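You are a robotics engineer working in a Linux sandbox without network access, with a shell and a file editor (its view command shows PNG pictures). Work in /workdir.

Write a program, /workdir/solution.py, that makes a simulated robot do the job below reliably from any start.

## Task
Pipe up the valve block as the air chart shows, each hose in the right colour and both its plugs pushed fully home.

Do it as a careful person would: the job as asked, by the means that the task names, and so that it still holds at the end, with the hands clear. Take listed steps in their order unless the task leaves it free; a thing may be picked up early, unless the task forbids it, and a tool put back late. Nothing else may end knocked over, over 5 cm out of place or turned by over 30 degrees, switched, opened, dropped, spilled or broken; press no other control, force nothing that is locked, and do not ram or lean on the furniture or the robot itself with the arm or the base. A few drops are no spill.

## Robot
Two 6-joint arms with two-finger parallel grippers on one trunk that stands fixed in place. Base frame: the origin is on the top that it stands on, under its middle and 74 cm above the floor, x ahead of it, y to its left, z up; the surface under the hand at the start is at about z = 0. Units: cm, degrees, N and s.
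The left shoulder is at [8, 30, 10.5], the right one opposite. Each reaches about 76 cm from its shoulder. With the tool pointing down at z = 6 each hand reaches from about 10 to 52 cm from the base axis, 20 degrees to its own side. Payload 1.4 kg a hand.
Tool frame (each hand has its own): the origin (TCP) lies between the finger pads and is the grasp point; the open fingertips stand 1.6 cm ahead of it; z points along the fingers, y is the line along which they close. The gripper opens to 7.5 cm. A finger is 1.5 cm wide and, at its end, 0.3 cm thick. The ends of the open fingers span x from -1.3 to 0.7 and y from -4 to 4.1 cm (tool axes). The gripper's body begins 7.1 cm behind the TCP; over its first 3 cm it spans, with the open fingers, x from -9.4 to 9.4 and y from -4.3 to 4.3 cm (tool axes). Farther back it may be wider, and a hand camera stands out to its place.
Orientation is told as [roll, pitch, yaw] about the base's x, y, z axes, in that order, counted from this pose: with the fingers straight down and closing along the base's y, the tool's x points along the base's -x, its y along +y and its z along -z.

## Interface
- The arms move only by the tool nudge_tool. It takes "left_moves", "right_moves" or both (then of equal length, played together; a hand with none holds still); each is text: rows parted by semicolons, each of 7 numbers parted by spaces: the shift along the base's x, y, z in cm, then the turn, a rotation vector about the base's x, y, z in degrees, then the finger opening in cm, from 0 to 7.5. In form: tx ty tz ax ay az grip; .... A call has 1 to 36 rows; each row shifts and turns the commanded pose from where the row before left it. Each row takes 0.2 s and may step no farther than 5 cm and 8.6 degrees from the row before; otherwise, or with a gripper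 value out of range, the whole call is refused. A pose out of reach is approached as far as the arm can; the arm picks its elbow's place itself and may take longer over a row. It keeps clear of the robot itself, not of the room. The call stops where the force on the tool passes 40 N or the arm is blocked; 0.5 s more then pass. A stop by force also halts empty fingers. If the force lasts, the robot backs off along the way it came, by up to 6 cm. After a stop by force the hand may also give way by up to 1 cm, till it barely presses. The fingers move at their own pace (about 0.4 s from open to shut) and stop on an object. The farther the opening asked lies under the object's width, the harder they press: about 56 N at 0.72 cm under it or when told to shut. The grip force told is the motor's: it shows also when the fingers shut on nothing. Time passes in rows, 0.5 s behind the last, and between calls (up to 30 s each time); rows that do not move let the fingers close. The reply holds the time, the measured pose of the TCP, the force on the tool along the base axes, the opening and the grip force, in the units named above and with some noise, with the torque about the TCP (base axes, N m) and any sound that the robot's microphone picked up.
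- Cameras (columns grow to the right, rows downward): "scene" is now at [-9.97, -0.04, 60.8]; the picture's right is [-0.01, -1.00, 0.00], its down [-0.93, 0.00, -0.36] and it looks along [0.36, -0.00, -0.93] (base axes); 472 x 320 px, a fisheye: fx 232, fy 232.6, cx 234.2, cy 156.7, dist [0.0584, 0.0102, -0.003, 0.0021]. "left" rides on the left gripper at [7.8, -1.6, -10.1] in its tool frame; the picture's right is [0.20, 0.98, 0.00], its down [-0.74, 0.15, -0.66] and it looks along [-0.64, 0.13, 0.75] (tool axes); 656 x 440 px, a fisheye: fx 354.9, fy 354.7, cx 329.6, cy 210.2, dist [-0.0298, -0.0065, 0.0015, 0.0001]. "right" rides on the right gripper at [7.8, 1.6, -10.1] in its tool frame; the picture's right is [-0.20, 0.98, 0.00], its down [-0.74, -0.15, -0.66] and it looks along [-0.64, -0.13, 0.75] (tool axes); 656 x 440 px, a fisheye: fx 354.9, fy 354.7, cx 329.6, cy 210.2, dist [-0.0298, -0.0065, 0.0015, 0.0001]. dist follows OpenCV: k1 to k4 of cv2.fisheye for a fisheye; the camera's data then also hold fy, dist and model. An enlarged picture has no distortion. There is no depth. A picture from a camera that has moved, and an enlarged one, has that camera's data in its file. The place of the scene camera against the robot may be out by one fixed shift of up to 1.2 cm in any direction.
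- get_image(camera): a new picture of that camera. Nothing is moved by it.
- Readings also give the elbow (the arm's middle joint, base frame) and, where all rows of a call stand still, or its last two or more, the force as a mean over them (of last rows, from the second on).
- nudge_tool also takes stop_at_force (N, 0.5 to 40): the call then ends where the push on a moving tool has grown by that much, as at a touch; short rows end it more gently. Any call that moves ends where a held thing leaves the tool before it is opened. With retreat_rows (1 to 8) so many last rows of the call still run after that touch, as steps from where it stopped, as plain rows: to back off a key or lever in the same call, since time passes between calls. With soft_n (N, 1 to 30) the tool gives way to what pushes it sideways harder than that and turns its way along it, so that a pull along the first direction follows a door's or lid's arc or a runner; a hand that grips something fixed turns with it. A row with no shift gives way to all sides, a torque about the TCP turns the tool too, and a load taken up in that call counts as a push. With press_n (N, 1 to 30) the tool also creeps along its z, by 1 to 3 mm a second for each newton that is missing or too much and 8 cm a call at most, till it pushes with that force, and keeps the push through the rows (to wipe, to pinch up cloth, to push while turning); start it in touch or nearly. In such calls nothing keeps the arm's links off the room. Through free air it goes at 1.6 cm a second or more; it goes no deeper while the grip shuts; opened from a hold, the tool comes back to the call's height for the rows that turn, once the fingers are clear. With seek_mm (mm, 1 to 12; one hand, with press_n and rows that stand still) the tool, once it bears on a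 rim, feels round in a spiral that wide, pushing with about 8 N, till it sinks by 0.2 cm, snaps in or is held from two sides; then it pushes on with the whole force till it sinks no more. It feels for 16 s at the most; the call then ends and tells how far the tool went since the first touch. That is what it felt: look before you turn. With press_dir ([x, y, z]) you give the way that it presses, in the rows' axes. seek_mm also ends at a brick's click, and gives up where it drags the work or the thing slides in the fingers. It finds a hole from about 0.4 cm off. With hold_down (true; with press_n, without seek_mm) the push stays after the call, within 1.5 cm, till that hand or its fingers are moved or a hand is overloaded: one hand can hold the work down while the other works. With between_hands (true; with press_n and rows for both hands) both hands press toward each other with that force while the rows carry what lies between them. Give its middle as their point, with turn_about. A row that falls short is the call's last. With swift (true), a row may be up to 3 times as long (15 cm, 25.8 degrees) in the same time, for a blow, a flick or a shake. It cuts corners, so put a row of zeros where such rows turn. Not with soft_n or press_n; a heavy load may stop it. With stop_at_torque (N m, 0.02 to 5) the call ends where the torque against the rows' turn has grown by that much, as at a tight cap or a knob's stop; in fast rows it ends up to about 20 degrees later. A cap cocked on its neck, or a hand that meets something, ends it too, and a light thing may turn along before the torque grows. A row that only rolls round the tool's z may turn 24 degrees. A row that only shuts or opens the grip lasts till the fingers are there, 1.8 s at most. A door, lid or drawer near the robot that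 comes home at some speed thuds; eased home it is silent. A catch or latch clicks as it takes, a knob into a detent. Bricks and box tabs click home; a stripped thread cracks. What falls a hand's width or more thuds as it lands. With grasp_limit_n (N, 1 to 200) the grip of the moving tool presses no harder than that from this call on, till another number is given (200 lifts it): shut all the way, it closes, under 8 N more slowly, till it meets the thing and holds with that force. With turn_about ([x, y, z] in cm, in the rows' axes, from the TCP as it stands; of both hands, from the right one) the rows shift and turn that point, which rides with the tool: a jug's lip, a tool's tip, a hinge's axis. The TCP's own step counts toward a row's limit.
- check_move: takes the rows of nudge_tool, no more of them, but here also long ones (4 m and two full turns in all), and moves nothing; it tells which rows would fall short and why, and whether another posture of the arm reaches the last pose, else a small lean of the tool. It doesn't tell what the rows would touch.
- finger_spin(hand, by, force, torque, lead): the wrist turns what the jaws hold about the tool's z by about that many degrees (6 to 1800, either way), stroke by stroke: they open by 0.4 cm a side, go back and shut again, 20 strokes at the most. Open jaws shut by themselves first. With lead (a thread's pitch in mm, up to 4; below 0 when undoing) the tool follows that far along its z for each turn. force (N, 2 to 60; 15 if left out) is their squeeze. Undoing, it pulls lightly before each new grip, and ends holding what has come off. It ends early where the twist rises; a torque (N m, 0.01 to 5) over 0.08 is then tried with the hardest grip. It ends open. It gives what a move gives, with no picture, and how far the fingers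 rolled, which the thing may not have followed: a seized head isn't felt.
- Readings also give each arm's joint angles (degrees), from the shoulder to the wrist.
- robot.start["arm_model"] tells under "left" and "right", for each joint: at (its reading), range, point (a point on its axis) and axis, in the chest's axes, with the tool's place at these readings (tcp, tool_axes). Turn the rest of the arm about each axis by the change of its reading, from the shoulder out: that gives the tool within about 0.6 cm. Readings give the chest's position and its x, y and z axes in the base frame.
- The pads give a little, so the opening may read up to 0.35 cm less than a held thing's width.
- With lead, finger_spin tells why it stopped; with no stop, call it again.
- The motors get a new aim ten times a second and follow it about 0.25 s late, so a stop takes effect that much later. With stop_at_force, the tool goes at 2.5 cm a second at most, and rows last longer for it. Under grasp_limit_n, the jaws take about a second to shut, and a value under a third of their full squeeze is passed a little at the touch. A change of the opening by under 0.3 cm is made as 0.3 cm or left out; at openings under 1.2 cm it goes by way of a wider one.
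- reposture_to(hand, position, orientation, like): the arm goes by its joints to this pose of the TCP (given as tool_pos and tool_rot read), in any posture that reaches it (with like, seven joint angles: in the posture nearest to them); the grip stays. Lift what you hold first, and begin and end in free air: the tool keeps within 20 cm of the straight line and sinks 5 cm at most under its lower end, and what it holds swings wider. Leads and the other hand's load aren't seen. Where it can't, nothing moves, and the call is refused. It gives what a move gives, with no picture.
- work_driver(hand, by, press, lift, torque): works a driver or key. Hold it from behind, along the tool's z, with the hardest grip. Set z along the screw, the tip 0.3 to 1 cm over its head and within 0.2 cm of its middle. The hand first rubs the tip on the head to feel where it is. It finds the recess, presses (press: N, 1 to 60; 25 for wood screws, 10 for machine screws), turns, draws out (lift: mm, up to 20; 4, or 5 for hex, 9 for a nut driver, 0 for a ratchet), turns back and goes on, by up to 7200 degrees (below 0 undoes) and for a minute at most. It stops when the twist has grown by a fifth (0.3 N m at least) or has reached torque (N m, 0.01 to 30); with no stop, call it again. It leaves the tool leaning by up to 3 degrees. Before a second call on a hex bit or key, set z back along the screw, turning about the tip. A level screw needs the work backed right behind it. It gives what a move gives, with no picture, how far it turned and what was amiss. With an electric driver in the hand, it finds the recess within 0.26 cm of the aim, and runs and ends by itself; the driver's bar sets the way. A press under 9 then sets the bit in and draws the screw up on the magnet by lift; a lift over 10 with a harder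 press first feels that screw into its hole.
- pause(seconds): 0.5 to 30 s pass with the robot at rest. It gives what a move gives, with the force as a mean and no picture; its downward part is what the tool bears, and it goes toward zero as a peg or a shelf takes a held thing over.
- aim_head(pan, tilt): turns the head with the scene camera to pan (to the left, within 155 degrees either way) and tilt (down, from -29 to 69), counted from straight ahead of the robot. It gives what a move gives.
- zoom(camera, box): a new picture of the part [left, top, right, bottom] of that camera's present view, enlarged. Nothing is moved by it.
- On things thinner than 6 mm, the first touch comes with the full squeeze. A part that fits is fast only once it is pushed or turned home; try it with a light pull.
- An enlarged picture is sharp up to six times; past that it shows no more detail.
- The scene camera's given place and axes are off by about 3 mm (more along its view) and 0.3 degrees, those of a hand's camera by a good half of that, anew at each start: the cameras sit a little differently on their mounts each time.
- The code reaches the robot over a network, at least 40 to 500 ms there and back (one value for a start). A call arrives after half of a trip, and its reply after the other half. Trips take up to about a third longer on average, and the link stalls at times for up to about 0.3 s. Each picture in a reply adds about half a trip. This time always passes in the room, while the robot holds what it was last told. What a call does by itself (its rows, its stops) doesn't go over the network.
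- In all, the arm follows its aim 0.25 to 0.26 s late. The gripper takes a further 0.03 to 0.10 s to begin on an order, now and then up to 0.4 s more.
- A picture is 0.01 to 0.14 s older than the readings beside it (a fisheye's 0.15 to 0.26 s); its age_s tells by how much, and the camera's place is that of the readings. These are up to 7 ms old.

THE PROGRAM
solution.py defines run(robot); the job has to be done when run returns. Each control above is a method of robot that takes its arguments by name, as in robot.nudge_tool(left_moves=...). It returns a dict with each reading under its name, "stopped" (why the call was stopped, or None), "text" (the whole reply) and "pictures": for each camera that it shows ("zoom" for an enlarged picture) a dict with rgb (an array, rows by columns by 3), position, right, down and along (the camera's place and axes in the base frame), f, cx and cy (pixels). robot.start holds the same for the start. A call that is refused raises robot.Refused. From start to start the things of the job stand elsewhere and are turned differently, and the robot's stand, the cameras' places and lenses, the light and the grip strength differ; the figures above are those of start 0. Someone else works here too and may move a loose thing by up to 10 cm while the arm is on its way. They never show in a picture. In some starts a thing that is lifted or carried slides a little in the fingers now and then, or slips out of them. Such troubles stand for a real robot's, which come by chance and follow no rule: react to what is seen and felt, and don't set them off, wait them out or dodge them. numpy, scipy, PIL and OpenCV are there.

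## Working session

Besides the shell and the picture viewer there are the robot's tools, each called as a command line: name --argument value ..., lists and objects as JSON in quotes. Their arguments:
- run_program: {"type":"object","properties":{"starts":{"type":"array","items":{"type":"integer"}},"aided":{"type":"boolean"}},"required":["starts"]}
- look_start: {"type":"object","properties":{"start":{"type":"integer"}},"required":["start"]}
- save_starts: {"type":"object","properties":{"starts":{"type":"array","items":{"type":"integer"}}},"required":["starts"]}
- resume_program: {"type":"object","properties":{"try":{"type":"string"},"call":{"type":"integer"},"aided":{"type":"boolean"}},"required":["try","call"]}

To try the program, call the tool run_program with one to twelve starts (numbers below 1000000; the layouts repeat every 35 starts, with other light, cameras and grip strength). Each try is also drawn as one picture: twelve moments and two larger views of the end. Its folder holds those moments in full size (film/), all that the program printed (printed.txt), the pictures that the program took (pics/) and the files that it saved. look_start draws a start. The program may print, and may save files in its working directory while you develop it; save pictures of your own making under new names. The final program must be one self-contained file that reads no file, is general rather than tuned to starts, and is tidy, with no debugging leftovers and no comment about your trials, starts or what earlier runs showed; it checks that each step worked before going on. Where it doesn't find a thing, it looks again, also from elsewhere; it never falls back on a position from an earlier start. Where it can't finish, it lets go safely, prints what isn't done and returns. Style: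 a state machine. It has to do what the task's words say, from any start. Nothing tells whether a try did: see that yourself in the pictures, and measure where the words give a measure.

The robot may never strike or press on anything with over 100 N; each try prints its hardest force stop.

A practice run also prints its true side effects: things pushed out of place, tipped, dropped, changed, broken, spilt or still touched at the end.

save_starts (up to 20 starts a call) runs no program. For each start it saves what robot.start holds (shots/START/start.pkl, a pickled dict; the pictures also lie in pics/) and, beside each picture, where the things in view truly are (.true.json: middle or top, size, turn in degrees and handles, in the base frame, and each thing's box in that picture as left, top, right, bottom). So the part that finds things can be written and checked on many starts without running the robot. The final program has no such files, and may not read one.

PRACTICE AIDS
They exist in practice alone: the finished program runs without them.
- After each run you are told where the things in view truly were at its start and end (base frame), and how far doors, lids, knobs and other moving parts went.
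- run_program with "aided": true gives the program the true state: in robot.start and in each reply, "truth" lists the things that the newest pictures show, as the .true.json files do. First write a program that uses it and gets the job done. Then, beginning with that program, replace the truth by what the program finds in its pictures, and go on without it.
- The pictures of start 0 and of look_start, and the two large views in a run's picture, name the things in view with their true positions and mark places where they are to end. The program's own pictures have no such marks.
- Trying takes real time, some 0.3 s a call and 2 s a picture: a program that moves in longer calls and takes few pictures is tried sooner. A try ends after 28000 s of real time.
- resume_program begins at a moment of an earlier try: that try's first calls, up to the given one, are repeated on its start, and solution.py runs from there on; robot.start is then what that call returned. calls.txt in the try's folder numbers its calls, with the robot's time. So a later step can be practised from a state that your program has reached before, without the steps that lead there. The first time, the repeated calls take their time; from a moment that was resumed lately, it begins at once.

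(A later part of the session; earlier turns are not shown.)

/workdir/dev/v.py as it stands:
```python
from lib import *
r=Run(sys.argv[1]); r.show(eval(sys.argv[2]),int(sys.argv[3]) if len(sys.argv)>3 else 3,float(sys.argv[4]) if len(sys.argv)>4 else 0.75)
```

run_program --starts '[1,3,4,5,6,7,8,9,10,11,12,13]' --aided true

```text
start 1: the program ran to its end; ended at 1147 s after 596 calls; force stops 0; side effects: none; picture: runs/016_start1/film.png
truly, at the start (base frame, cm): blue air hose middle [25.9, 22.4, 0.3]; blue hose plug middle [20.5, 40.6, 0.7], turned -165.0 degrees; blue hose plug middle [31.4, 4.1, 0.7], turned 17.0 degrees; blue air hose middle [15.1, 14.4, 0.3]; blue hose plug middle [18.4, 33.2, 0.7], turned 171.0 degrees; blue hose plug middle [11.6, -4.3, 0.7], turned 169.0 degrees; orange air hose middle [25.5, -16.0, 0.3]; orange hose plug middle [22.4, 2.8, 0.7], turned -174.0 degrees; orange hose plug middle [29.1, -34.7, 0.7], turned 10.0 degrees; orange air hose middle [19.6, -24.1, 0.4]; orange hose plug middle [26.4, -6.3, 0.7], turned -119.0 degrees; white air hose middle [16.5, -5.4, 0.6]; white hose plug middle [8.8, 17.6, 0.7], turned 26.0 degrees; white hose plug middle [21.6, -29.4, 0.7], turned -156.0 degrees; blue stock tote middle [32.0, 60.0, 3.8], turned -90.0 degrees; blue stock tote middle [62.0, 60.0, 3.8], turned -90.0 degrees
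truly, at the end (base frame, cm): blue air hose middle [28.1, 14.4, 3.0]; blue hose plug middle [36.8, 4.0, 4.5], turned -100.0 degrees; blue air hose middle [26.8, 13.1, 3.0]; orange air hose middle [28.0, -15.4, 2.8]; orange hose plug middle [36.8, -8.0, 4.5], turned 89.0 degrees; orange hose plug middle [36.8, -18.0, 4.5], turned 91.0 degrees; orange air hose middle [28.9, -15.6, 2.8]; orange hose plug middle [36.8, -4.0, 4.5], turned 85.0 degrees; orange hose plug middle [36.8, -23.0, 4.5], turned -90.0 degrees; white air hose middle [27.6, -15.3, 3.3]; white hose plug middle [36.8, -33.5, 4.5], turned -93.0 degrees
All hoses are fitted.

start 3: the program ran to its end; ended at 1171 s after 675 calls; force stops 0; side effects: none; picture: runs/016_start3/film.png
truly, at the start (base frame, cm): blue air hose middle [21.4, 12.1, 0.7]; blue hose plug middle [23.1, 30.3, 0.6], turned 7.0 degrees; blue hose plug middle [11.3, -3.0, 0.7], turned 133.0 degrees; blue air hose middle [31.4, 26.6, 0.3]; blue hose plug middle [29.7, 45.6, 0.7], turned -176.0 degrees; blue hose plug middle [33.1, 7.6, 0.7], turned 6.0 degrees; orange air hose middle [33.7, -27.9, 0.3]; orange hose plug middle [32.0, -8.9, 0.7], turned -176.0 degrees; orange hose plug middle [35.5, -46.8, 0.7], turned 6.0 degrees; orange air hose middle [14.4, -13.1, 0.4]; orange hose plug middle [11.0, 5.5, 0.7], turned 18.0 degrees; white air hose middle [17.8, 9.9, 0.3]; white hose plug middle [16.6, -14.6, 0.7], turned -9.0 degrees; blue stock tote middle [32.0, 60.0, 3.8], turned -90.0 degrees; blue stock tote middle [62.0, 60.0, 3.8], turned -90.0 degrees; blue stock tote middle [32.0, -60.0, 3.8], turned -90.0 degrees
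truly, at the end (base frame, cm): blue air hose middle [27.0, 13.5, 3.3]; blue air hose middle [28.1, 14.4, 3.1]; orange air hose middle [27.7, -13.5, 3.0]; orange hose plug middle [36.8, -23.0, 4.5], turned 105.0 degrees; orange air hose middle [26.8, -12.8, 3.0]; orange hose plug middle [36.8, -18.0, 4.5], turned -90.0 degrees; white air hose middle [27.5, -16.8, 2.2]; white hose plug middle [36.8, -33.5, 4.5], turned -91.0 degrees
All hoses are fitted.

start 4: the program ran to its end; ended at 1015 s after 550 calls; force stops 0; side effects: none; picture: runs/016_start4/film.png
truly, at the start (base frame, cm): blue air hose middle [33.2, 27.7, 0.3]; blue hose plug middle [33.9, 46.8, 0.7], turned 177.0 degrees; blue hose plug middle [32.5, 8.7, 0.7], turned -1.0 degrees; blue air hose middle [25.4, 26.6, 0.3]; blue hose plug middle [23.0, 45.5, 0.7], turned -174.0 degrees; blue hose plug middle [27.8, 7.7, 0.7], turned 8.0 degrees; orange air hose middle [31.3, -22.6, 0.3]; orange hose plug middle [31.3, -3.5, 0.7], turned 179.0 degrees; orange hose plug middle [31.3, -41.6, 0.7], turned 1.0 degrees; orange air hose middle [20.9, -14.8, 0.4]; orange hose plug middle [16.0, 3.6, 0.7], turned 13.0 degrees; orange hose plug middle [25.3, -33.3, 0.6], turned -167.0 degrees; white air hose middle [16.0, 5.3, 0.5]; white hose plug middle [14.5, 29.2, 0.6], turned 9.0 degrees; white hose plug middle [8.2, -16.7, 0.6], turned 141.0 degrees; blue stock tote middle [32.0, 60.0, 3.8], turned -90.0 degrees
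truly, at the end (base frame, cm): blue air hose middle [26.9, 13.4, 2.6]; blue hose plug middle [36.8, 18.0, 4.5], turned 71.0 degrees; blue hose plug middle [36.8, 8.0, 4.5], turned -91.0 degrees; blue air hose middle [28.2, 14.4, 2.5]; blue hose plug middle [36.8, 25.0, 4.5], turned -89.0 degrees; blue hose plug middle [36.8, 4.0, 4.5], turned 95.0 degrees; orange air hose middle [27.8, -13.5, 2.6]; orange hose plug middle [36.8, -4.0, 4.5], turned 92.0 degrees; orange hose plug middle [36.8, -23.0, 4.5], turned -96.0 degrees; orange air hose middle [26.9, -13.1, 2.8]; orange hose plug middle [36.8, -8.0, 4.5], turned -89.0 degrees; orange hose plug middle [36.8, -18.0, 4.5], turned -91.0 degrees; white air hose middle [27.2, -16.6, 2.9]; white hose plug middle [36.8, -33.5, 4.5], turned -91.0 degrees
All hoses are fitted.

start 5: the program ran to its end; ended at 957 s after 521 calls; force stops 0; side effects: none; picture: runs/016_start5/film.png
truly, at the start (base frame, cm): blue air hose middle [32.4, 25.5, 0.3]; blue hose plug middle [33.3, 44.5, 0.7], turned 176.0 degrees; blue hose plug middle [31.5, 6.5, 0.7], turned -2.0 degrees; blue air hose middle [18.8, 13.0, 0.6]; blue hose plug middle [24.8, 31.0, 0.6], turned -17.0 degrees; blue hose plug middle [10.1, -3.8, 0.7], turned 159.0 degrees; orange air hose middle [27.6, -16.9, 0.6]; orange hose plug middle [18.8, -0.3, 0.6], turned 36.0 degrees; orange hose plug middle [31.8, -35.2, 0.6], turned -172.0 degrees; orange air hose middle [14.7, -12.9, 0.4]; orange hose plug middle [13.9, 6.1, 0.6], turned 2.0 degrees; white air hose middle [25.1, -6.1, 0.3]; white hose plug middle [28.5, 18.2, 0.7], turned -7.0 degrees; white hose plug middle [21.7, -30.5, 0.7], turned -8.0 degrees; blue stock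 tote middle [32.0, 60.0, 3.8], turned -90.0 degrees; blue stock tote middle [62.0, 60.0, 3.8], turned -90.0 degrees
truly, at the end (base frame, cm): blue air hose middle [28.1, 14.4, 3.0]; blue hose plug middle [36.8, 25.0, 4.5], turned 85.0 degrees; blue hose plug middle [36.8, 4.0, 4.5], turned 90.0 degrees; blue air hose middle [26.8, 13.1, 3.1]; blue hose plug middle [36.8, 18.0, 4.5], turned -90.0 degrees; blue hose plug middle [36.8, 8.0, 4.5], turned -90.0 degrees; orange air hose middle [27.7, -13.5, 3.0]; orange hose plug middle [36.8, -4.0, 4.5], turned -90.0 degrees; orange hose plug middle [36.8, -23.0, 4.5], turned -90.0 degrees; orange air hose middle [26.8, -13.0, 3.2]; orange hose plug middle [36.8, -18.0, 4.5], turned -89.0 degrees; white air hose middle [27.5, -16.7, 2.2]; white hose plug middle [36.8, 0.0, 4.5], turned 88.0 degrees; white hose plug middle [36.8, -33.5, 4.5], turned -90.0 degrees
All hoses are fitted.

start 6: the program ran to its end; ended at 1124 s after 652 calls; force stops 0; side effects: none; picture: runs/016_start6/film.png
truly, at the start (base frame, cm): blue air hose middle [33.0, 21.5, 0.3]; blue hose plug middle [34.3, 40.5, 0.7], turned 1.0 degrees; blue hose plug middle [31.2, 2.6, 0.7], turned 156.0 degrees; blue air hose middle [31.4, 28.5, 0.6]; blue hose plug middle [28.7, 47.4, 0.6], turned -175.0 degrees; blue hose plug middle [35.7, 10.0, 0.7], turned 10.0 degrees; orange air hose middle [21.7, -11.9, 0.3]; orange hose plug middle [22.0, 7.1, 0.7], turned 178.0 degrees; orange hose plug middle [21.4, -30.9, 0.7], turned 0.0 degrees; orange air hose middle [30.1, -24.9, 0.3]; orange hose plug middle [32.7, -6.0, 0.7], turned 171.0 degrees; orange hose plug middle [27.7, -43.8, 0.7], turned -7.0 degrees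; white air hose middle [18.1, -6.2, 0.3]; white hose plug middle [19.7, 18.2, 0.7], turned -3.0 degrees; white hose plug middle [16.7, -30.8, 0.7], turned -3.0 degrees; blue stock tote middle [32.0, 60.0, 3.8], turned -90.0 degrees
truly, at the end (base frame, cm): blue air hose middle [28.3, 14.0, 3.3]; blue hose plug middle [36.8, 25.0, 4.5], turned 89.0 degrees; blue hose plug middle [36.8, 4.0, 4.5], turned 89.0 degrees; blue air hose middle [27.2, 13.6, 2.7]; blue hose plug middle [36.8, 18.0, 4.5], turned 90.0 degrees; blue hose plug middle [36.8, 8.0, 4.5], turned 90.0 degrees; orange air hose middle [26.8, -12.8, 3.0]; orange hose plug middle [36.8, -8.0, 4.5], turned 88.0 degrees; orange hose plug middle [36.8, -18.0, 4.5], turned -90.0 degrees; orange air hose middle [27.7, -13.5, 3.0]; orange hose plug middle [36.8, -4.0, 4.5], turned 90.0 degrees; orange hose plug middle [36.8, -23.0, 4.5], turned 93.0 degrees; white air hose middle [27.5, -16.9, 2.1]; white hose plug middle [36.8, 0.0, 4.5], turned 89.0 degrees; white hose plug middle [36.8, -33.5, 4.5], turned -91.0 degrees
All hoses are fitted.

start 7: the program ran to its end; ended at 1150 s after 578 calls; force stops 0; side effects: none; picture: runs/016_start7/film.png
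truly, at the start (base frame, cm): blue air hose middle [32.1, 29.1, 0.3]; blue hose plug middle [34.3, 48.0, 0.7], turned 172.0 degrees; blue hose plug middle [29.9, 10.2, 0.7], turned -6.0 degrees; blue air hose middle [17.9, 26.5, 0.5]; blue hose plug middle [18.4, 45.6, 0.6], turned 180.0 degrees; blue hose plug middle [18.0, 7.5, 0.7], turned -7.0 degrees; orange air hose middle [25.2, -8.2, 0.3]; orange hose plug middle [22.4, 10.6, 0.7], turned -173.0 degrees; orange hose plug middle [28.1, -27.0, 0.7], turned 9.0 degrees; orange air hose middle [33.5, -12.9, 0.3]; orange hose plug middle [33.4, 6.2, 0.7], turned 179.0 degrees; orange hose plug middle [33.6, -31.9, 0.7], turned 1.0 degrees; white air hose middle [17.0, 4.7, 0.3]; white hose plug middle [21.7, 28.8, 0.7], turned -10.0 degrees; white hose plug middle [12.3, -19.4, 0.7], turned -11.0 degrees; blue stock tote middle [32.0, -55.0, 3.8], turned -90.0 degrees
truly, at the end (base frame, cm): blue air hose middle [26.9, 18.0, 2.6]; blue hose plug middle [36.8, 23.0, 4.5], turned -90.0 degrees; blue hose plug middle [36.8, 13.0, 4.5], turned 92.0 degrees; blue air hose middle [28.0, 19.5, 3.4]; blue hose plug middle [36.8, 30.0, 4.5], turned 90.0 degrees; blue hose plug middle [36.8, 9.0, 4.5], turned 90.0 degrees; orange air hose middle [26.9, -7.8, 2.8]; orange hose plug middle [36.8, -3.0, 4.5], turned -86.0 degrees; orange hose plug middle [36.8, -13.0, 4.5], turned -91.0 degrees; orange air hose middle [27.8, -8.5, 2.8]; orange hose plug middle [36.8, 1.0, 4.5], turned 90.0 degrees; orange hose plug middle [36.8, -18.0, 4.5], turned 93.0 degrees; white air hose middle [27.2, -11.7, 3.2]; white hose plug middle [36.8, 5.0, 4.5], turned -83.0 degrees; white hose plug middle [36.8, -28.5, 4.5], turned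 -91.0 degrees
All hoses are fitted.

start 8: the program ran to its end; ended at 1085 s after 584 calls; force stops 0; side effects: none; picture: runs/016_start8/film.png
truly, at the start (base frame, cm): blue air hose middle [30.9, 28.2, 0.3]; blue hose plug middle [27.8, 47.0, 0.7], turned -172.0 degrees; blue hose plug middle [34.1, 9.4, 0.7], turned 10.0 degrees; blue air hose middle [15.6, 27.5, 0.5]; blue hose plug middle [13.8, 46.5, 0.6], turned -174.0 degrees; blue hose plug middle [18.1, 8.6, 0.7], turned 0.0 degrees; orange air hose middle [27.6, -1.2, 0.3]; orange hose plug middle [24.6, 17.6, 0.7], turned -172.0 degrees; orange hose plug middle [30.6, -20.0, 0.7], turned 10.0 degrees; orange air hose middle [13.9, 5.2, 0.3]; orange hose plug middle [15.1, 24.3, 0.7], turned -1.0 degrees; orange hose plug middle [12.8, -13.8, 0.7], turned 0.0 degrees; white air hose middle [17.4, 19.7, 0.3]; white hose plug middle [20.7, 44.1, 0.7], turned -7.0 degrees; white hose plug middle [14.2, -4.6, 0.7], turned -7.0 degrees; blue stock tote middle [32.0, -45.0, 3.8], turned -90.0 degrees
truly, at the end (base frame, cm): blue air hose middle [26.8, 28.2, 3.2]; blue hose plug middle [36.8, 33.0, 4.5], turned -88.0 degrees; blue hose plug middle [36.8, 23.0, 4.5], turned -90.0 degrees; blue air hose middle [28.1, 29.4, 3.3]; blue hose plug middle [36.8, 40.0, 4.5], turned 90.0 degrees; blue hose plug middle [36.8, 19.0, 4.5], turned 90.0 degrees; orange air hose middle [27.0, 2.4, 2.5]; orange hose plug middle [36.8, 7.0, 4.5], turned -89.0 degrees; orange hose plug middle [36.8, -3.0, 4.5], turned -90.0 degrees; orange air hose middle [27.6, 1.5, 3.4]; orange hose plug middle [36.8, 11.0, 4.5], turned -90.0 degrees; orange hose plug middle [36.8, -8.0, 4.5],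 turned -91.0 degrees; white air hose middle [27.2, -1.6, 3.0]; white hose plug middle [36.8, 15.0, 4.5], turned 77.0 degrees; white hose plug middle [36.8, -18.5, 4.5], turned -90.0 degrees
All hoses are fitted.

start 9: the program ran to its end; ended at 1179 s after 633 calls; force stops 0; side effects: none; picture: runs/016_start9/film.png
truly, at the start (base frame, cm): blue air hose middle [33.5, 22.2, 0.4]; blue hose plug middle [32.6, 41.2, 0.6], turned -177.0 degrees; blue hose plug middle [34.8, 3.2, 0.7], turned 4.0 degrees; blue air hose middle [20.7, 30.9, 0.3]; blue hose plug middle [25.7, 49.2, 0.7], turned -19.0 degrees; blue hose plug middle [16.8, 12.3, 0.7], turned 165.0 degrees; orange air hose middle [32.0, -20.9, 0.4]; orange hose plug middle [30.5, -1.9, 1.2], turned 173.0 degrees; orange hose plug middle [34.6, -39.7, 0.6], turned 7.0 degrees; orange air hose middle [28.5, -10.4, 0.5]; orange hose plug middle [33.2, 7.9, 0.9], turned -26.0 degrees; orange hose plug middle [26.9, -29.3, 0.6], turned 178.0 degrees; white air hose middle [28.1, 10.5, 0.3]; white hose plug middle [23.3, 34.6, 0.7], turned 10.0 degrees; white hose plug middle [33.2, -13.5, 0.7], turned 10.0 degrees; blue stock tote middle [32.0, -55.0, 3.8], turned -90.0 degrees
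truly, at the end (base frame, cm): blue air hose middle [28.1, 19.5, 3.0]; blue hose plug middle [36.8, 30.0, 4.5], turned 89.0 degrees; blue hose plug middle [36.8, 9.0, 4.5], turned 90.0 degrees; blue air hose middle [26.8, 17.4, 3.0]; blue hose plug middle [36.8, 23.0, 4.5], turned -89.0 degrees; blue hose plug middle [36.8, 13.0, 4.5], turned -90.0 degrees; orange air hose middle [27.8, -8.5, 3.0]; orange hose plug middle [36.8, 1.0, 4.5], turned 89.0 degrees; orange hose plug middle [36.8, -18.0, 4.5], turned 90.0 degrees; orange air hose middle [26.8, -7.9, 3.0]; orange hose plug middle [36.8, -3.0, 4.5], turned -89.0 degrees; orange hose plug middle [36.8, -13.0, 4.5], turned -90.0 degrees; white air hose middle [27.5, -11.7, 2.2]; white hose plug middle [36.8, 5.0, 4.5], turned 84.0 degrees; white hose plug middle [36.8, -28.5, 4.5], turned -91.0 degrees
All hoses are fitted.

start 10: the program ran to its end; ended at 983 s after 559 calls; force stops 0; side effects: none; picture: runs/016_start10/film.png
truly, at the start (base frame, cm): blue air hose middle [32.2, 39.0, 0.3]; blue hose plug middle [31.5, 58.0, 0.7], turned -179.0 degrees; blue hose plug middle [33.0, 20.0, 0.7], turned 3.0 degrees; blue air hose middle [21.0, 35.7, 0.3]; blue hose plug middle [18.4, 54.5, 0.7], turned -173.0 degrees; blue hose plug middle [23.8, 16.8, 0.7], turned 9.0 degrees; orange air hose middle [30.4, -16.6, 0.3]; orange hose plug middle [31.8, 2.4, 0.7], turned 174.0 degrees; orange hose plug middle [29.0, -35.6, 0.7], turned -4.0 degrees; orange air hose middle [25.6, -13.7, 0.3]; orange hose plug middle [27.7, 5.3, 0.7], turned 173.0 degrees; orange hose plug middle [23.6, -32.6, 0.7], turned -6.0 degrees; white air hose middle [18.0, 9.1, 0.3]; white hose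 plug middle [18.4, -15.5, 0.7], turned 1.0 degrees; blue stock tote middle [32.0, -50.0, 3.8], turned -90.0 degrees; blue stock tote middle [62.0, -50.0, 3.8], turned -90.0 degrees
truly, at the end (base frame, cm): blue air hose middle [26.9, 23.3, 2.8]; blue hose plug middle [36.8, 28.0, 4.5], turned 88.0 degrees; blue hose plug middle [36.8, 18.0, 4.5], turned 91.0 degrees; blue air hose middle [28.0, 24.4, 3.1]; blue hose plug middle [36.8, 35.0, 4.5], turned -90.0 degrees; blue hose plug middle [36.8, 14.0, 4.5], turned 101.0 degrees; orange air hose middle [26.9, -3.0, 2.9]; orange hose plug middle [36.8, 2.0, 4.5], turned -89.0 degrees; orange hose plug middle [36.8, -8.0, 4.5], turned -92.0 degrees; orange air hose middle [27.7, -3.4, 2.8]; orange hose plug middle [36.8, 6.0, 4.5], turned 76.0 degrees; orange hose plug middle [36.8, -13.0, 4.5], turned -91.0 degrees; white air hose middle [27.2, -6.7, 3.4]; white hose plug middle [36.8, 10.0, 4.5], turned 90.0 degrees; white hose plug middle [36.8, -23.5, 4.5], turned 92.0 degrees
All hoses are fitted.

start 11: the program ran to its end; ended at 1191 s after 704 calls; force stops 0; side effects: none; picture: runs/016_start11/film.png
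truly, at the start (base frame, cm): blue air hose middle [30.9, 27.6, 0.3]; blue hose plug middle [32.9, 46.6, 0.7], turned 173.0 degrees; blue hose plug middle [28.9, 8.7, 0.7], turned -5.0 degrees; blue air hose middle [14.1, 16.8, 0.3]; blue hose plug middle [11.2, -2.0, 0.7], turned -11.0 degrees; orange air hose middle [31.7, -18.9, 0.3]; orange hose plug middle [31.2, 0.1, 0.7], turned -180.0 degrees; orange hose plug middle [32.2, -37.9, 0.7], turned 2.0 degrees; orange air hose middle [16.2, -12.7, 0.5]; orange hose plug middle [22.1, 5.2, 0.7], turned 156.0 degrees; white air hose middle [18.1, -11.5, 0.3]; white hose plug middle [16.2, 12.9, 0.7], turned 5.0 degrees; white hose plug middle [20.1, -36.0, 0.7], turned 5.0 degrees; blue stock tote middle [32.0, 60.0, 3.8], turned -90.0 degrees; blue stock tote middle [62.0, 60.0, 3.8], turned -90.0 degrees; blue stock tote middle [32.0, -60.0, 3.8], turned -90.0 degrees
truly, at the end (base frame, cm): blue air hose middle [27.5, 14.5, 2.6]; blue hose plug middle [36.8, 18.0, 4.5], turned -89.0 degrees; blue hose plug middle [36.8, 8.0, 4.5], turned -92.0 degrees; blue air hose middle [27.9, 14.5, 3.5]; blue hose plug middle [36.8, 25.0, 4.5], turned -90.0 degrees; blue hose plug middle [36.8, 4.0, 4.5], turned 106.0 degrees; orange air hose middle [27.8, -13.5, 3.0]; orange hose plug middle [36.8, -23.0, 4.5], turned 93.0 degrees; orange air hose middle [26.9, -12.3, 3.1]; orange hose plug middle [36.8, -18.0, 4.5], turned -90.0 degrees; white air hose middle [27.6, -16.8, 2.3]; white hose plug middle [36.8, 0.0, 4.5], turned 90.0 degrees; white hose plug middle [36.8, -33.5, 4.5], turned 90.0 degrees
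All hoses are fitted.

start 12: the program ran to its end; ended at 3521 s after 1513 calls; force stops 0; side effects: none; picture: runs/016_start12/film.png
truly, at the start (base frame, cm): blue air hose middle [34.8, 24.3, 0.3]; blue hose plug middle [36.3, 43.3, 0.7], turned 175.0 degrees; blue hose plug middle [33.5, 5.3, 0.7], turned -4.0 degrees; blue air hose middle [25.3, 27.1, 0.3]; blue hose plug middle [24.1, 46.1, 0.7], turned -178.0 degrees; blue hose plug middle [26.6, 8.1, 0.7], turned 4.0 degrees; orange air hose middle [32.3, -22.5, 0.3]; orange hose plug middle [30.5, -3.6, 0.7], turned -176.0 degrees; orange hose plug middle [34.2, -41.5, 0.7], turned 6.0 degrees; orange air hose middle [23.3, -25.7, 0.3]; orange hose plug middle [26.5, -6.9, 0.7], turned 169.0 degrees; orange hose plug middle [20.1, -44.5, 0.7], turned -9.0 degrees; white air hose middle [17.7, -3.3, 0.3]; white hose plug middle [15.2, 21.2, 0.7], turned 7.0 degrees; white hose plug middle [20.3, -27.7, 0.7], turned 6.0 degrees; blue stock tote middle [32.0, 60.0, 3.8], turned -90.0 degrees
truly, at the end (base frame, cm): blue air hose middle [28.1, 14.5, 3.0]; blue hose plug middle [36.8, 25.0, 4.5], turned 89.0 degrees; blue hose plug middle [36.8, 4.0, 4.5], turned 94.0 degrees; blue air hose middle [26.8, 12.9, 3.1]; blue hose plug middle [36.9, 18.0, 4.5], turned -90.0 degrees; blue hose plug middle [36.8, 8.0, 4.5], turned 90.0 degrees; orange air hose middle [27.7, -13.6, 2.9]; orange hose plug middle [36.8, -4.0, 4.5], turned -86.0 degrees; orange hose plug middle [36.8, -23.0, 4.5], turned 91.0 degrees; orange air hose middle [26.8, -12.8, 3.0]; orange hose plug middle [36.8, -18.0, 4.5], turned -90.0 degrees; white air hose middle [27.5, -16.8, 2.2]; white hose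 plug middle [36.8, 0.0, 4.5], turned -87.0 degrees; white hose plug middle [36.8, -33.5, 4.5], turned -91.0 degrees
All hoses are fitted.

start 13: the program ran to its end; ended at 1197 s after 641 calls; force stops 0; side effects: none; picture: runs/016_start13/film.png
truly, at the start (base frame, cm): blue air hose middle [19.0, 12.0, 0.3]; blue hose plug middle [19.9, 31.0, 0.7], turned 176.0 degrees; blue hose plug middle [18.2, -7.1, 0.7], turned -2.0 degrees; blue air hose middle [15.3, 17.1, 0.3]; blue hose plug middle [14.9, -1.9, 0.7], turned -1.0 degrees; orange air hose middle [33.4, -15.7, 0.3]; orange hose plug middle [34.0, 3.4, 0.7], turned 177.0 degrees; orange hose plug middle [32.9, -34.7, 0.7], turned -1.0 degrees; orange air hose middle [13.2, -14.1, 0.3]; orange hose plug middle [13.6, 5.0, 0.7], turned 178.0 degrees; white air hose middle [22.5, -1.6, 0.3]; white hose plug middle [23.1, 23.0, 0.7], turned -1.0 degrees; white hose plug middle [22.0, -26.1, 0.7], turned -1.0 degrees; blue stock tote middle [32.0, 60.0, 3.8], turned -90.0 degrees; blue stock tote middle [62.0, 60.0, 3.8], turned -90.0 degrees; blue stock tote middle [32.0, -60.0, 3.8], turned -90.0 degrees
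truly, at the end (base frame, cm): blue air hose middle [28.0, 15.0, 3.0]; blue air hose middle [26.8, 13.1, 3.1]; orange air hose middle [26.9, -13.2, 2.7]; orange hose plug middle [36.8, -18.0, 4.5], turned 90.0 degrees; orange air hose middle [27.6, -13.6, 3.3]; orange hose plug middle [36.8, -23.0, 4.5], turned -90.0 degrees; white air hose middle [27.5, -16.7, 2.2]; white hose plug middle [36.8, -33.5, 4.5], turned -90.0 degrees
All hoses are fitted.
```

```bash
cd /workdir/dev; grep -l BUG ../runs/016*/log.txt; for d in ../runs/016*; do echo "$d moves $(grep -c MOVE $d/log.txt) shifts $(grep -c 'MOVE shift' $d/log.txt) pushes $(grep -c 'MOVE push' $d/log.txt)"; grep SNAG $d/log.txt | cut -c1-150; done
```

```text
../runs/016_start1 moves 15 shifts 5 pushes 0
[416 829s p178] SNAG the fingers have missed the hose 
../runs/016_start10 moves 12 shifts 2 pushes 0
../runs/016_start11 moves 20 shifts 10 pushes 0
[495 850s p214] SNAG a pose is out of reach 
../runs/016_start12 moves 57 shifts 15 pushes 0
[364 674s p159] SNAG the hand camera cannot make out the fittings 
[390 742s p171] SNAG the plug sits badly in the fingers 
[416 811s p182] SNAG the hand camera cannot make out the fittings 
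[503 995s p220] SNAG the hand camera cannot make out the fittings 
[527 1054s p231] SNAG the hand camera cannot make out the fittings 
[568 1164s p249] SNAG the hand camera cannot make out the fittings 
[592 1230s p260] SNAG the hand camera cannot make out the fittings 
[616 1295s p271] SNAG the hand camera cannot make out the fittings 
[657 1405s p289] SNAG the hand camera cannot make out the fittings 
[681 1468s p300] SNAG the hand camera cannot make out the fittings 
[705 1531s p311] SNAG the hand camera cannot make out the fittings 
[729 1595s p322] SNAG the hand camera cannot make out the fittings 
[772 1705s p341] SNAG the hand camera cannot make out the fittings 
[796 1766s p352] SNAG the hand camera cannot make out the fittings 
[820 1827s p363] SNAG the hand camera cannot make out the fittings 
[861 1937s p381] SNAG the hand camera cannot make out the fittings 
[885 2004s p392] SNAG the hand camera cannot make out the fittings 
[909 2071s p403] SNAG the hand camera cannot make out the fittings 
[967 2228s p428] SNAG the hand camera cannot make out the fittings 
[991 2288s p439] SNAG the hand camera cannot make out the fittings 
[1032 2400s p457] SNAG the hand camera cannot make out the fittings 
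[1067 2497s p473] SNAG stopped in row 3 (left hand): the force on the tool changed by as much as was asked; the commanded pose now lies on the row's l
[1091 2550s p485] SNAG the hand camera cannot make out the fittings 
[1111 2600s p495] SNAG stopped in row 2 (left hand): the force on the tool changed by as much as was asked; the commanded pose now lies on the row's l
[1150 2699s p513] SNAG the hand camera cannot make out the fittings 
[1174 2764s p524] SNAG the hand camera cannot make out the fittings 
[1211 2862s p541] SNAG stopped in row 2 (left hand): the force on the tool changed by as much as was asked; the commanded pose now lies on the row's l
[1233 2913s p552] SNAG the hand camera cannot make out the fittings 
[1257 2975s p563] SNAG the hand camera cannot make out the fittings 
[1298 3083s p581] SNAG the hand camera cannot make out the fittings 
[1324 3144s p593] SNAG the hand camera cannot make out the fittings 
[1393 3285s p623] SNAG the hand camera cannot make out the fittings 
../runs/016_start13 moves 18 shifts 8 pushes 0
[557 1018s p238] SNAG the fingers have missed the hose 
../runs/016_start3 moves 18 shifts 8 pushes 0
[504 848s p220] SNAG the hose is not where it was 
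../runs/016_start4 moves 14 shifts 4 pushes 0
../runs/016_start5 moves 12 shifts 2 pushes 0
../runs/016_start6 moves 17 shifts 7 pushes 0
[578 982s p249] SNAG stopped in row 10 (right hand): the force on the tool changed by as much as was asked; the commanded pose now lies on the row's l
../runs/016_start7 moves 13 shifts 3 pushes 0
../runs/016_start8 moves 14 shifts 4 pushes 0
../runs/016_start9 moves 15 shifts 5 pushes 0
```

```bash
cd /workdir/dev; cat depths.py; python depths.py '016*' | tail -150
```

```text
import re,glob,sys,numpy as np,collections
PY=np.array([25.0,18,8,4,0,-4,-8,-18,-23,-33.5])
for d in sorted(glob.glob('/workdir/runs/'+sys.argv[1])):
    L=open(d+'/log.txt').read().split('\n'); cur={}; D=collections.defaultdict(list); jy=None
    for l in L:
        if ' jig [' in l: jy=float(re.search(r'jig \[\s*\S+\s+(\S+)',l).group(1))
        m=re.search(r'\] port (\d) (\S+) bore (\S+) collar (\S+)',l)
        if m: cur[int(m.group(1))]=m.groups()[1:]
        if 'TRUE' in l:
            T=[[float(v) for v in t.split(',')] for t in re.findall(r'\(([^)]*)\)',l)]
            for p,(dep,b,c) in cur.items():
                t=[t for t in T if t[2]>4 and abs(t[1]-jy-PY[p])<1.5]
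                if t: D[p].append((dep,t[0][0]))
            cur={}
    out=[]
    for p in sorted(D):
        h=[float(a) for a,x in D[p] if x>=36.8 and a!='None']; o=sorted(set((x,a) for a,x in D[p] if x<36.8 or a=='None'))
        out.append('%d:%s%s'%(p,'%.2f-%.2f'%(min(h),max(h)) if h else '',' '+str([(x,a) for x,a in o[:3]]).replace("'",'').replace(' ','') if o else ''))
    print(d[18:],' | '.join(out))
start1 0:1.62-1.64 | 1:1.64-1.66 | 2:1.64-1.66 | 3:1.64-1.64 | 4:1.66-1.66 | 5:1.62-1.64 | 6:1.64-1.64 | 7:1.64-1.66 | 8:1.64-1.66
start10 0:1.66-1.66 | 1:1.66-1.68 | 2:1.64-1.64 | 3:1.64-1.64 | 4:1.66-1.66 | 5:1.62-1.64 | 6:1.62-1.62 | 7:1.64-1.64 | 8:1.64-1.66
start11 1:1.62-1.64 | 2:1.62-1.62 | 3:1.62-1.62 | 4:1.64-1.64 | 5:1.62-1.64 | 6:1.62-1.64 | 7:1.66-1.66 | 8:1.62-1.64 | 9:1.64-1.66
start12 0:1.62-1.64 | 2:1.60-1.60 | 3:1.64-1.64 | 4:1.64-1.64 | 5:1.62-1.62 | 6:1.64-1.64 | 7:1.64-1.64 | 8:1.62-1.62 | 9:1.62-1.64
start13 0:1.60-1.62 | 1:1.62-1.62 | 2:1.66-1.66 | 3:1.62-1.64 | 4:1.64-1.66 | 5:1.66-1.66 | 6:1.56-1.66 | 7:1.62-1.64 | 9:1.64-1.64
start3 0:1.62-1.64 | 1:1.64-1.64 | 2:1.62-1.62 | 3:1.62-1.64 | 4:1.62-1.62 | 5:1.62-1.64 | 6:1.60-1.62 | 7:1.64-1.66 | 8:1.64-1.66
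start4 0:1.66-1.66 | 1:1.64-1.66 | 2:1.64-1.64 | 3:1.64-1.66 | 4:1.64-1.64 | 5:1.64-1.66 | 6:1.64-1.66 | 7:1.64-1.66 | 8:1.60-1.62
start5 0:1.66-1.66 | 1:1.64-1.64 | 2:1.64-1.66 | 3:1.64-1.66 | 4:1.64-1.66 | 5:1.62-1.64 | 6:1.60-1.62 | 8:1.60-1.62 | 9:1.62-1.62
start6 0:1.66-1.68 | 1:1.66-1.66 | 3:1.56-1.64 | 4:1.60-1.60 | 5:1.62-1.64 | 6:1.62-1.62 | 7:1.64-1.66 | 8:1.64-1.64 | 9:1.62-1.62
start7 0:1.66-1.66 | 1:1.64-1.66 | 2:1.62-1.64 | 3:1.64-1.64 | 4:1.64-1.64 | 5:1.62-1.64 | 6:1.62-1.64 | 7:1.62-1.64 | 8:1.64-1.64
start8 0:1.64-1.66 | 1:1.62-1.64 | 2:1.64-1.66 | 4:1.60-1.64 | 5:1.64-1.66 | 6:1.62-1.62 | 7:1.60-1.62 | 8:1.60-1.62 | 9:1.60-1.60
start9 0:1.64-1.64 | 1:1.64-1.68 | 2:1.64-1.66 | 3:1.64-1.66 | 4:1.64-1.64 | 5:1.64-1.66 | 6:1.62-1.64 | 7:1.66-1.68 | 8:1.66-1.68
```

```bash
cd /workdir/dev; python sumlog.py '016_start12' | cut -c1-170 | head -120; sed -n '/^\[350 /,/^\[392 /p' ../runs/016_start12/log.txt | cut -c1-220 | head -80
```

```text
== 016_start12
14 MOVE fit 0.08 right orange [27.74 -5.87  0.7 ] 75.00 port 6 (0, 0) 
     align n5 [-0.48 -0.05  0.12]  0:4 3:5 6:6 9:9 11.5:13 <-0.1 -0.19 -0.13> 0:-0 <-0.1>
     align n5 [-0.39 -0.01  0.05]  0:2 3:4 6:7 9:6 11.5:14 <1. 0.03 0.05> 14:19 16:19* 17:23 0:3 <1.49>
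80 MOVE fit 1.18 right orange [ 21.93 -36.15   0.7 ] -97.50 port 7 (15, 0) 
     align n4 [-0.5  -0.03  0.09]  0:2 3:5 6:8 9:6 11.5:18 <1.03 0.07 0.04> 14:14* 15:23 0:1 <1.46>
122 MOVE fit 2.93 right orange [ 35.2  -40.55   0.7 ] -90.00 port 8 (15, 14) 
     align n6 [-0.33 -0.    0.08]  0:2 3:2 6:8 9:8 11.5:17 <1.13 0.06 0.02> 14:13* 15:22 0:-1 <1.58>
168 MOVE fit 0.04 right orange [30.73  4.44  0.7 ] 52.50 port 5 (0, 0) 
     align n9 [-0.18  0.02  0.14]  0:2 3:2 6:3 9:8 11.5:6 <0.78 0.03 0.04> 14:14 16:17 18:17* 19:22 0:1 <1.46>
222 MOVE fit 0.00 right white [16.13 22.35  0.7 ] 97.50 port 4 (0, 0) 
     align n8 [-0.24 -0.02  0.08]  0:1 3:2 6:4 9:5 11.5:10 <1. 0.01 0.04> 14:17 16:19 18:16* 19:22 0:3 <1.54>
274 MOVE shift 3.98 left white [ 19.54 -34.53   0.7 ] -75.00 port None (0.0, 0.0) 
291 MOVE shift 3.67 left white [ 18.87 -33.15   0.7 ] -82.50 port None (0.0, 0.0) 
308 MOVE fit 0.34 right white [ 22.01 -31.51   0.7 ] -67.50 port 9 (0, 0) 
     align n5 [-0.4  -0.01  0.06]  0:6 3:0 6:6 9:8 11.5:18 <0.96 0.12 0.06> 14:19* 15:26 0:4 <1.39>
351 MOVE fit 0.04 left blue [27.67  9.25  0.7 ] -82.50 port 3 (0, 0) 
    [364 674s p159] SNAG the hand camera cannot make out the fittings 
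375 MOVE fit 0.18 left blue [17.19 45.91  0.7 ] 112.50 port 1 (0, 0) 
    [390 742s p171] SNAG the plug sits badly in the fingers 
403 MOVE fit 2.00 left blue [34.6   6.45  0.7 ] -90.00 port 3 (15, 14) 
    [416 811s p182] SNAG the hand camera cannot make out the fittings 
427 MOVE fit 0.93 left blue [27.46 44.13  0.7 ] 105.00 port 0 (0, 0) 
     align n5 [-0.49  0.05  0.04]  0:9 3:5 6:10 9:15 11.5:8 <0.67 0.05 0.06> 14:13* 15:25 0:1 <1.38>
473 MOVE shift 1.90 left blue [35.04  2.07  0.7 ] -37.50 port None (0.0, 0.0) 
490 MOVE fit 0.04 left blue [22.74  0.47  0.7 ] -75.00 port 3 (0, 0) 
    [503 995s p220] SNAG the hand camera cannot make out the fittings 
514 MOVE fit 4.54 left blue [21.87  0.25  0.7 ] -82.50 port 3 (0, 0) 
    [527 1054s p231] SNAG the hand camera cannot make out the fittings 
538 MOVE shift 0.99 left blue [21.47  0.05  0.7 ] -82.50 port None (0.0, 0.0) 
555 MOVE fit 0.04 left blue [15.33  2.45  0.7 ] -97.50 port 3 (0, 0) 
    [568 1164s p249] SNAG the hand camera cannot make out the fittings 
579 MOVE fit 4.54 left blue [15.33  2.25  0.7 ] -97.50 port 3 (0, 0) 
    [592 1230s p260] SNAG the hand camera cannot make out the fittings 
603 MOVE fit 9.04 left blue [15.33  2.25  0.7 ] -97.50 port 3 (0, 0) 
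    [616 1295s p271] SNAG the hand camera cannot make out the fittings 
627 MOVE shift 0.90 left blue [15.13  2.05  0.7 ] -97.50 port None (0.0, 0.0) 
644 MOVE fit 0.97 left blue [18.8   0.85  0.7 ] -90.00 port 3 (0, 14) 
    [657 1405s p289] SNAG the hand camera cannot make out the fittings 
668 MOVE fit 4.54 left blue [18.6   0.85  0.7 ] -90.00 port 3 (0, 0) 
    [681 1468s p300] SNAG the hand camera cannot make out the fittings 
692 MOVE fit 9.04 left blue [18.4   0.65  0.7 ] -90.00 port 3 (0, 0) 
    [705 1531s p311] SNAG the hand camera cannot make out the fittings 
716 MOVE fit 13.54 left blue [18.4   0.45  0.7 ] -90.00 port 3 (0, 0) 
    [729 1595s p322] SNAG the hand camera cannot make out the fittings 
740 MOVE shift 0.90 left blue [17.93  0.45  0.7 ] -97.50 port None (0.0, 0.0) 
757 MOVE fit 9.04 left blue [22.07 -0.55  0.7 ] -82.50 port 3 (0, 0) 
    [772 1705s p341] SNAG the hand camera cannot make out the fittings 
783 MOVE fit 13.54 left blue [22.07 -0.75  0.7 ] -82.50 port 3 (0, 0) 
    [796 1766s p352] SNAG the hand camera cannot make out the fittings 
807 MOVE fit 18.04 left blue [21.87 -0.75  0.7 ] -82.50 port 3 (0, 0) 
    [820 1827s p363] SNAG the hand camera cannot make out the fittings 
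831 MOVE shift 1.20 left blue [21.47 -0.75  0.7 ] -82.50 port None (0.0, 0.0) 
848 MOVE fit 13.54 left blue [14.26  2.07  0.7 ] -105.00 port 3 (0, 0) 
    [861 1937s p381] SNAG the hand camera cannot make out the fittings 
872 MOVE fit 18.04 left blue [14.06  2.07  0.7 ] -105.00 port 3 (0, 0) 
    [885 2004s p392] SNAG the hand camera cannot make out the fittings 
896 MOVE fit 22.54 left blue [14.06  2.07  0.7 ] -105.00 port 3 (0, 0) 
    [909 2071s p403] SNAG the hand camera cannot make out the fittings 
920 MOVE shift 0.95 left blue [13.86  2.07  0.7 ] -105.00 port None (0.0, 0.0) 
937 MOVE shift 0.86 left blue [19.4   0.65  0.7 ] -90.00 port None (0.0, 0.0) 
954 MOVE fit 22.54 left blue [22.07 -0.35  0.7 ] -82.50 port 3 (0, 0) 
    [967 2228s p428] SNAG the hand camera cannot make out the fittings 
978 MOVE fit 27.04 left blue [21.87 -0.55  0.7 ] -82.50 port 3 (0, 0) 
    [991 2288s p439] SNAG the hand camera cannot make out the fittings 
1002 MOVE shift 1.21 left blue [21.67 -0.55  0.7 ] -82.50 port None (0.0, 0.0) 
1019 MOVE fit 27.04 left blue [13.59  2.29  0.7 ] -112.50 port 3 (0, 0) 
    [1032 2400s p457] SNAG the hand camera cannot make out the fittings 
1043 MOVE shift 0.95 left blue [13.66  2.27  0.7 ] -105.00 port None (0.0, 0.0) 
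1060 MOVE fit 24.47 left blue [19.4   1.05  0.7 ] -90.00 port 3 (15, 14) 
    [1067 2497s p473] SNAG stopped in row 3 (left hand): the force on the tool changed by as much as was asked; the commanded pose now lies on the row's line, as fa
1076 MOVE fit 28.97 left blue [19.4   1.05  0.7 ] -90.00 port 3 (15, 14) 
    [1091 2550s p485] SNAG the hand camera cannot make out the fittings 
1102 MOVE fit 33.47 left blue [19.2   0.65  0.7 ] -90.00 port 3 (15, 14) 
    [1111 2600s p495] SNAG stopped in row 2 (left hand): the force on the tool changed by as much as was asked; the commanded pose now lies on the row's line, as fa
1120 MOVE shift 0.85 left blue [19.2   0.65  0.7 ] -90.00 port None (0.0, 0.0) 
1137 MOVE fit 31.54 left blue [14.73  2.65  0.7 ] -97.50 port 3 (0, 0) 
    [1150 2699s p513] SNAG the hand camera cannot make out the fittings 
1161 MOVE fit 36.04 left blue [14.53  2.85  0.7 ] -97.50 port 3 (0, 0) 
    [1174 2764s p524] SNAG the hand camera cannot make out the fittings 
1185 MOVE shift 0.94 left blue [14.06  2.87  0.7 ] -105.00 port None (0.0, 0.0) 
1202 MOVE fit 33.47 left blue [19.    1.05  0.7 ] -90.00 port 3 (15, 14) 
    [1211 2862s p541] SNAG stopped in row 2 (left hand): the force on the tool changed by as much as was asked; the commanded pose now lies on the row's line, as fa
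1220 MOVE fit 37.97 left blue [19.    1.05  0.7 ] -90.00 port 3 (15, 14) 
    [1233 2913s p552] SNAG the hand camera cannot make out the fittings 
1244 MOVE fit 40.54 left blue [18.6   0.65  0.7 ] -90.00 port 3 (0, 0) 
    [1257 2975s p563] SNAG the hand camera cannot make out the fittings 
1268 MOVE shift 0.89 left blue [18.4   0.65  0.7 ] -90.00 port None (0.0, 0.0) 
1285 MOVE fit 31.54 left blue [22.07 -0.35  0.7 ] -82.50 port 3 (0, 0) 
    [1298 3083s p581] SNAG the hand camera cannot make out the fittings 
1309 MOVE fit 36.04 left blue [21.87 -0.55  0.7 ] -82.50 port 3 (0, 0) 
    [1324 3144s p593] SNAG the hand camera cannot make out the fittings 
1335 MOVE fit 40.54 left blue [21.87 -0.55  0.7 ] -82.50 port 3 (0, 0) 
     align n5 [-0.37 -0.02  0.07]  0:2 3:2 6:4 9:6 11.5:13 <0.89 -0.02 0.06> 14:18 16:16* 17:22 0:4 <1.41>
1380 MOVE fit 0.08 left blue [24.    8.45  0.7 ] -90.00 port 2 (0, 0) 
    [1393 3285s p623] SNAG the hand camera cannot make out the fittings 
1404 MOVE fit 4.58 left blue [24.67  8.65  0.7 ] -82.50 port 2 (0, 0) 
     align n8 [-0.23 -0.08  0.08]  0:2 3:2 6:6 9:6 11.5:14 <0.85 -0.02 0.06> 14:19 16:18* 17:22 0:2 <1.35>
1455 MOVE shift 4.57 left blue [13.59 34.31  0.7 ] 112.50 port None (0.0, 0.0) 
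1472 MOVE fit 2.05 left blue [19.53 36.75  0.7 ] 97.50 port 1 (0, 0) 
     align n4 [-0.52 -0.02  0.05]  0:4 3:3 6:7 9:5 11.5:15 <1.01 -0.01 0.06> 14:13* 15:21 0:2 <1.48>
```

```bash
cd /workdir/dev; python v.py 016_start12 "[159,182,220,623,628,636]" 3 0.9; sed -n '/^\[356 /,/^\[365 /p' ../runs/016_start12/log.txt | cut -c1-220
```

```text
[356 658s p156]    . left n 5 [26.73, 9.11, 4.25] [0.3, -38.1, -86.3] F [0.4, 0.0, 1.0] w 2.77 {'stop_at_force': 10} 
[357 658s p157] sight [26.43  6.96  1.27] -85.79 0.01 0.63 moved [-0.33 -0.21  0.04]
[358 661s p157]    . left n 3 [26.31, 8.94, 2.7] [0.4, -38.8, -86.2] F [-0.7, 0.8, -0.2] w 2.77 {'stop_at_force': 10} 
[359 661s p158] sight [26.32  6.89  1.34] -85.67 0.02 0.64 moved [-0.11 -0.07  0.06]
[360 663s p158]    . left n 2 [26.34, 8.9, 2.68] [0.3, -38.8, -86.2] F [-1.5, 0.99, -0.22] w 2.00  
[361 664s p158]    . left n 4 [26.05, 8.6, 2.33] [-0.3, -38.9, -85.7] F [-0.4, 2.4, 3.9] w 2.00 {'stop_at_force': 5} 
[361 664s p158] at grip [0.15 0.15 0.08]
[362 666s p158]    . left n 2 [26.14, 8.49, 2.35] [-0.1, -39.3, -85.4] F [0.97, 2.53, 5.78] w 1.22  
[362 666s p158] STATE carry
[363 674s p158]    . left n 20 [30.67, 5.2, 5.22] [0.0, -37.7, -0.3] F [0.2, -0.8, 0.6] w 1.22 {'stop_at_force': 12} 
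[363 674s p158] STATE inspect
[364 674s p159] SNAG the hand camera cannot make out the fittings 
[364 674s p159] STATE put_back
[365 682s p159]    . left n 19 [26.36, 8.59, 4.02] [-0.3, -39.2, -84.7] F [0.4, -0.5, 1.3] w 1.22 {'stop_at_force': 12} 
```

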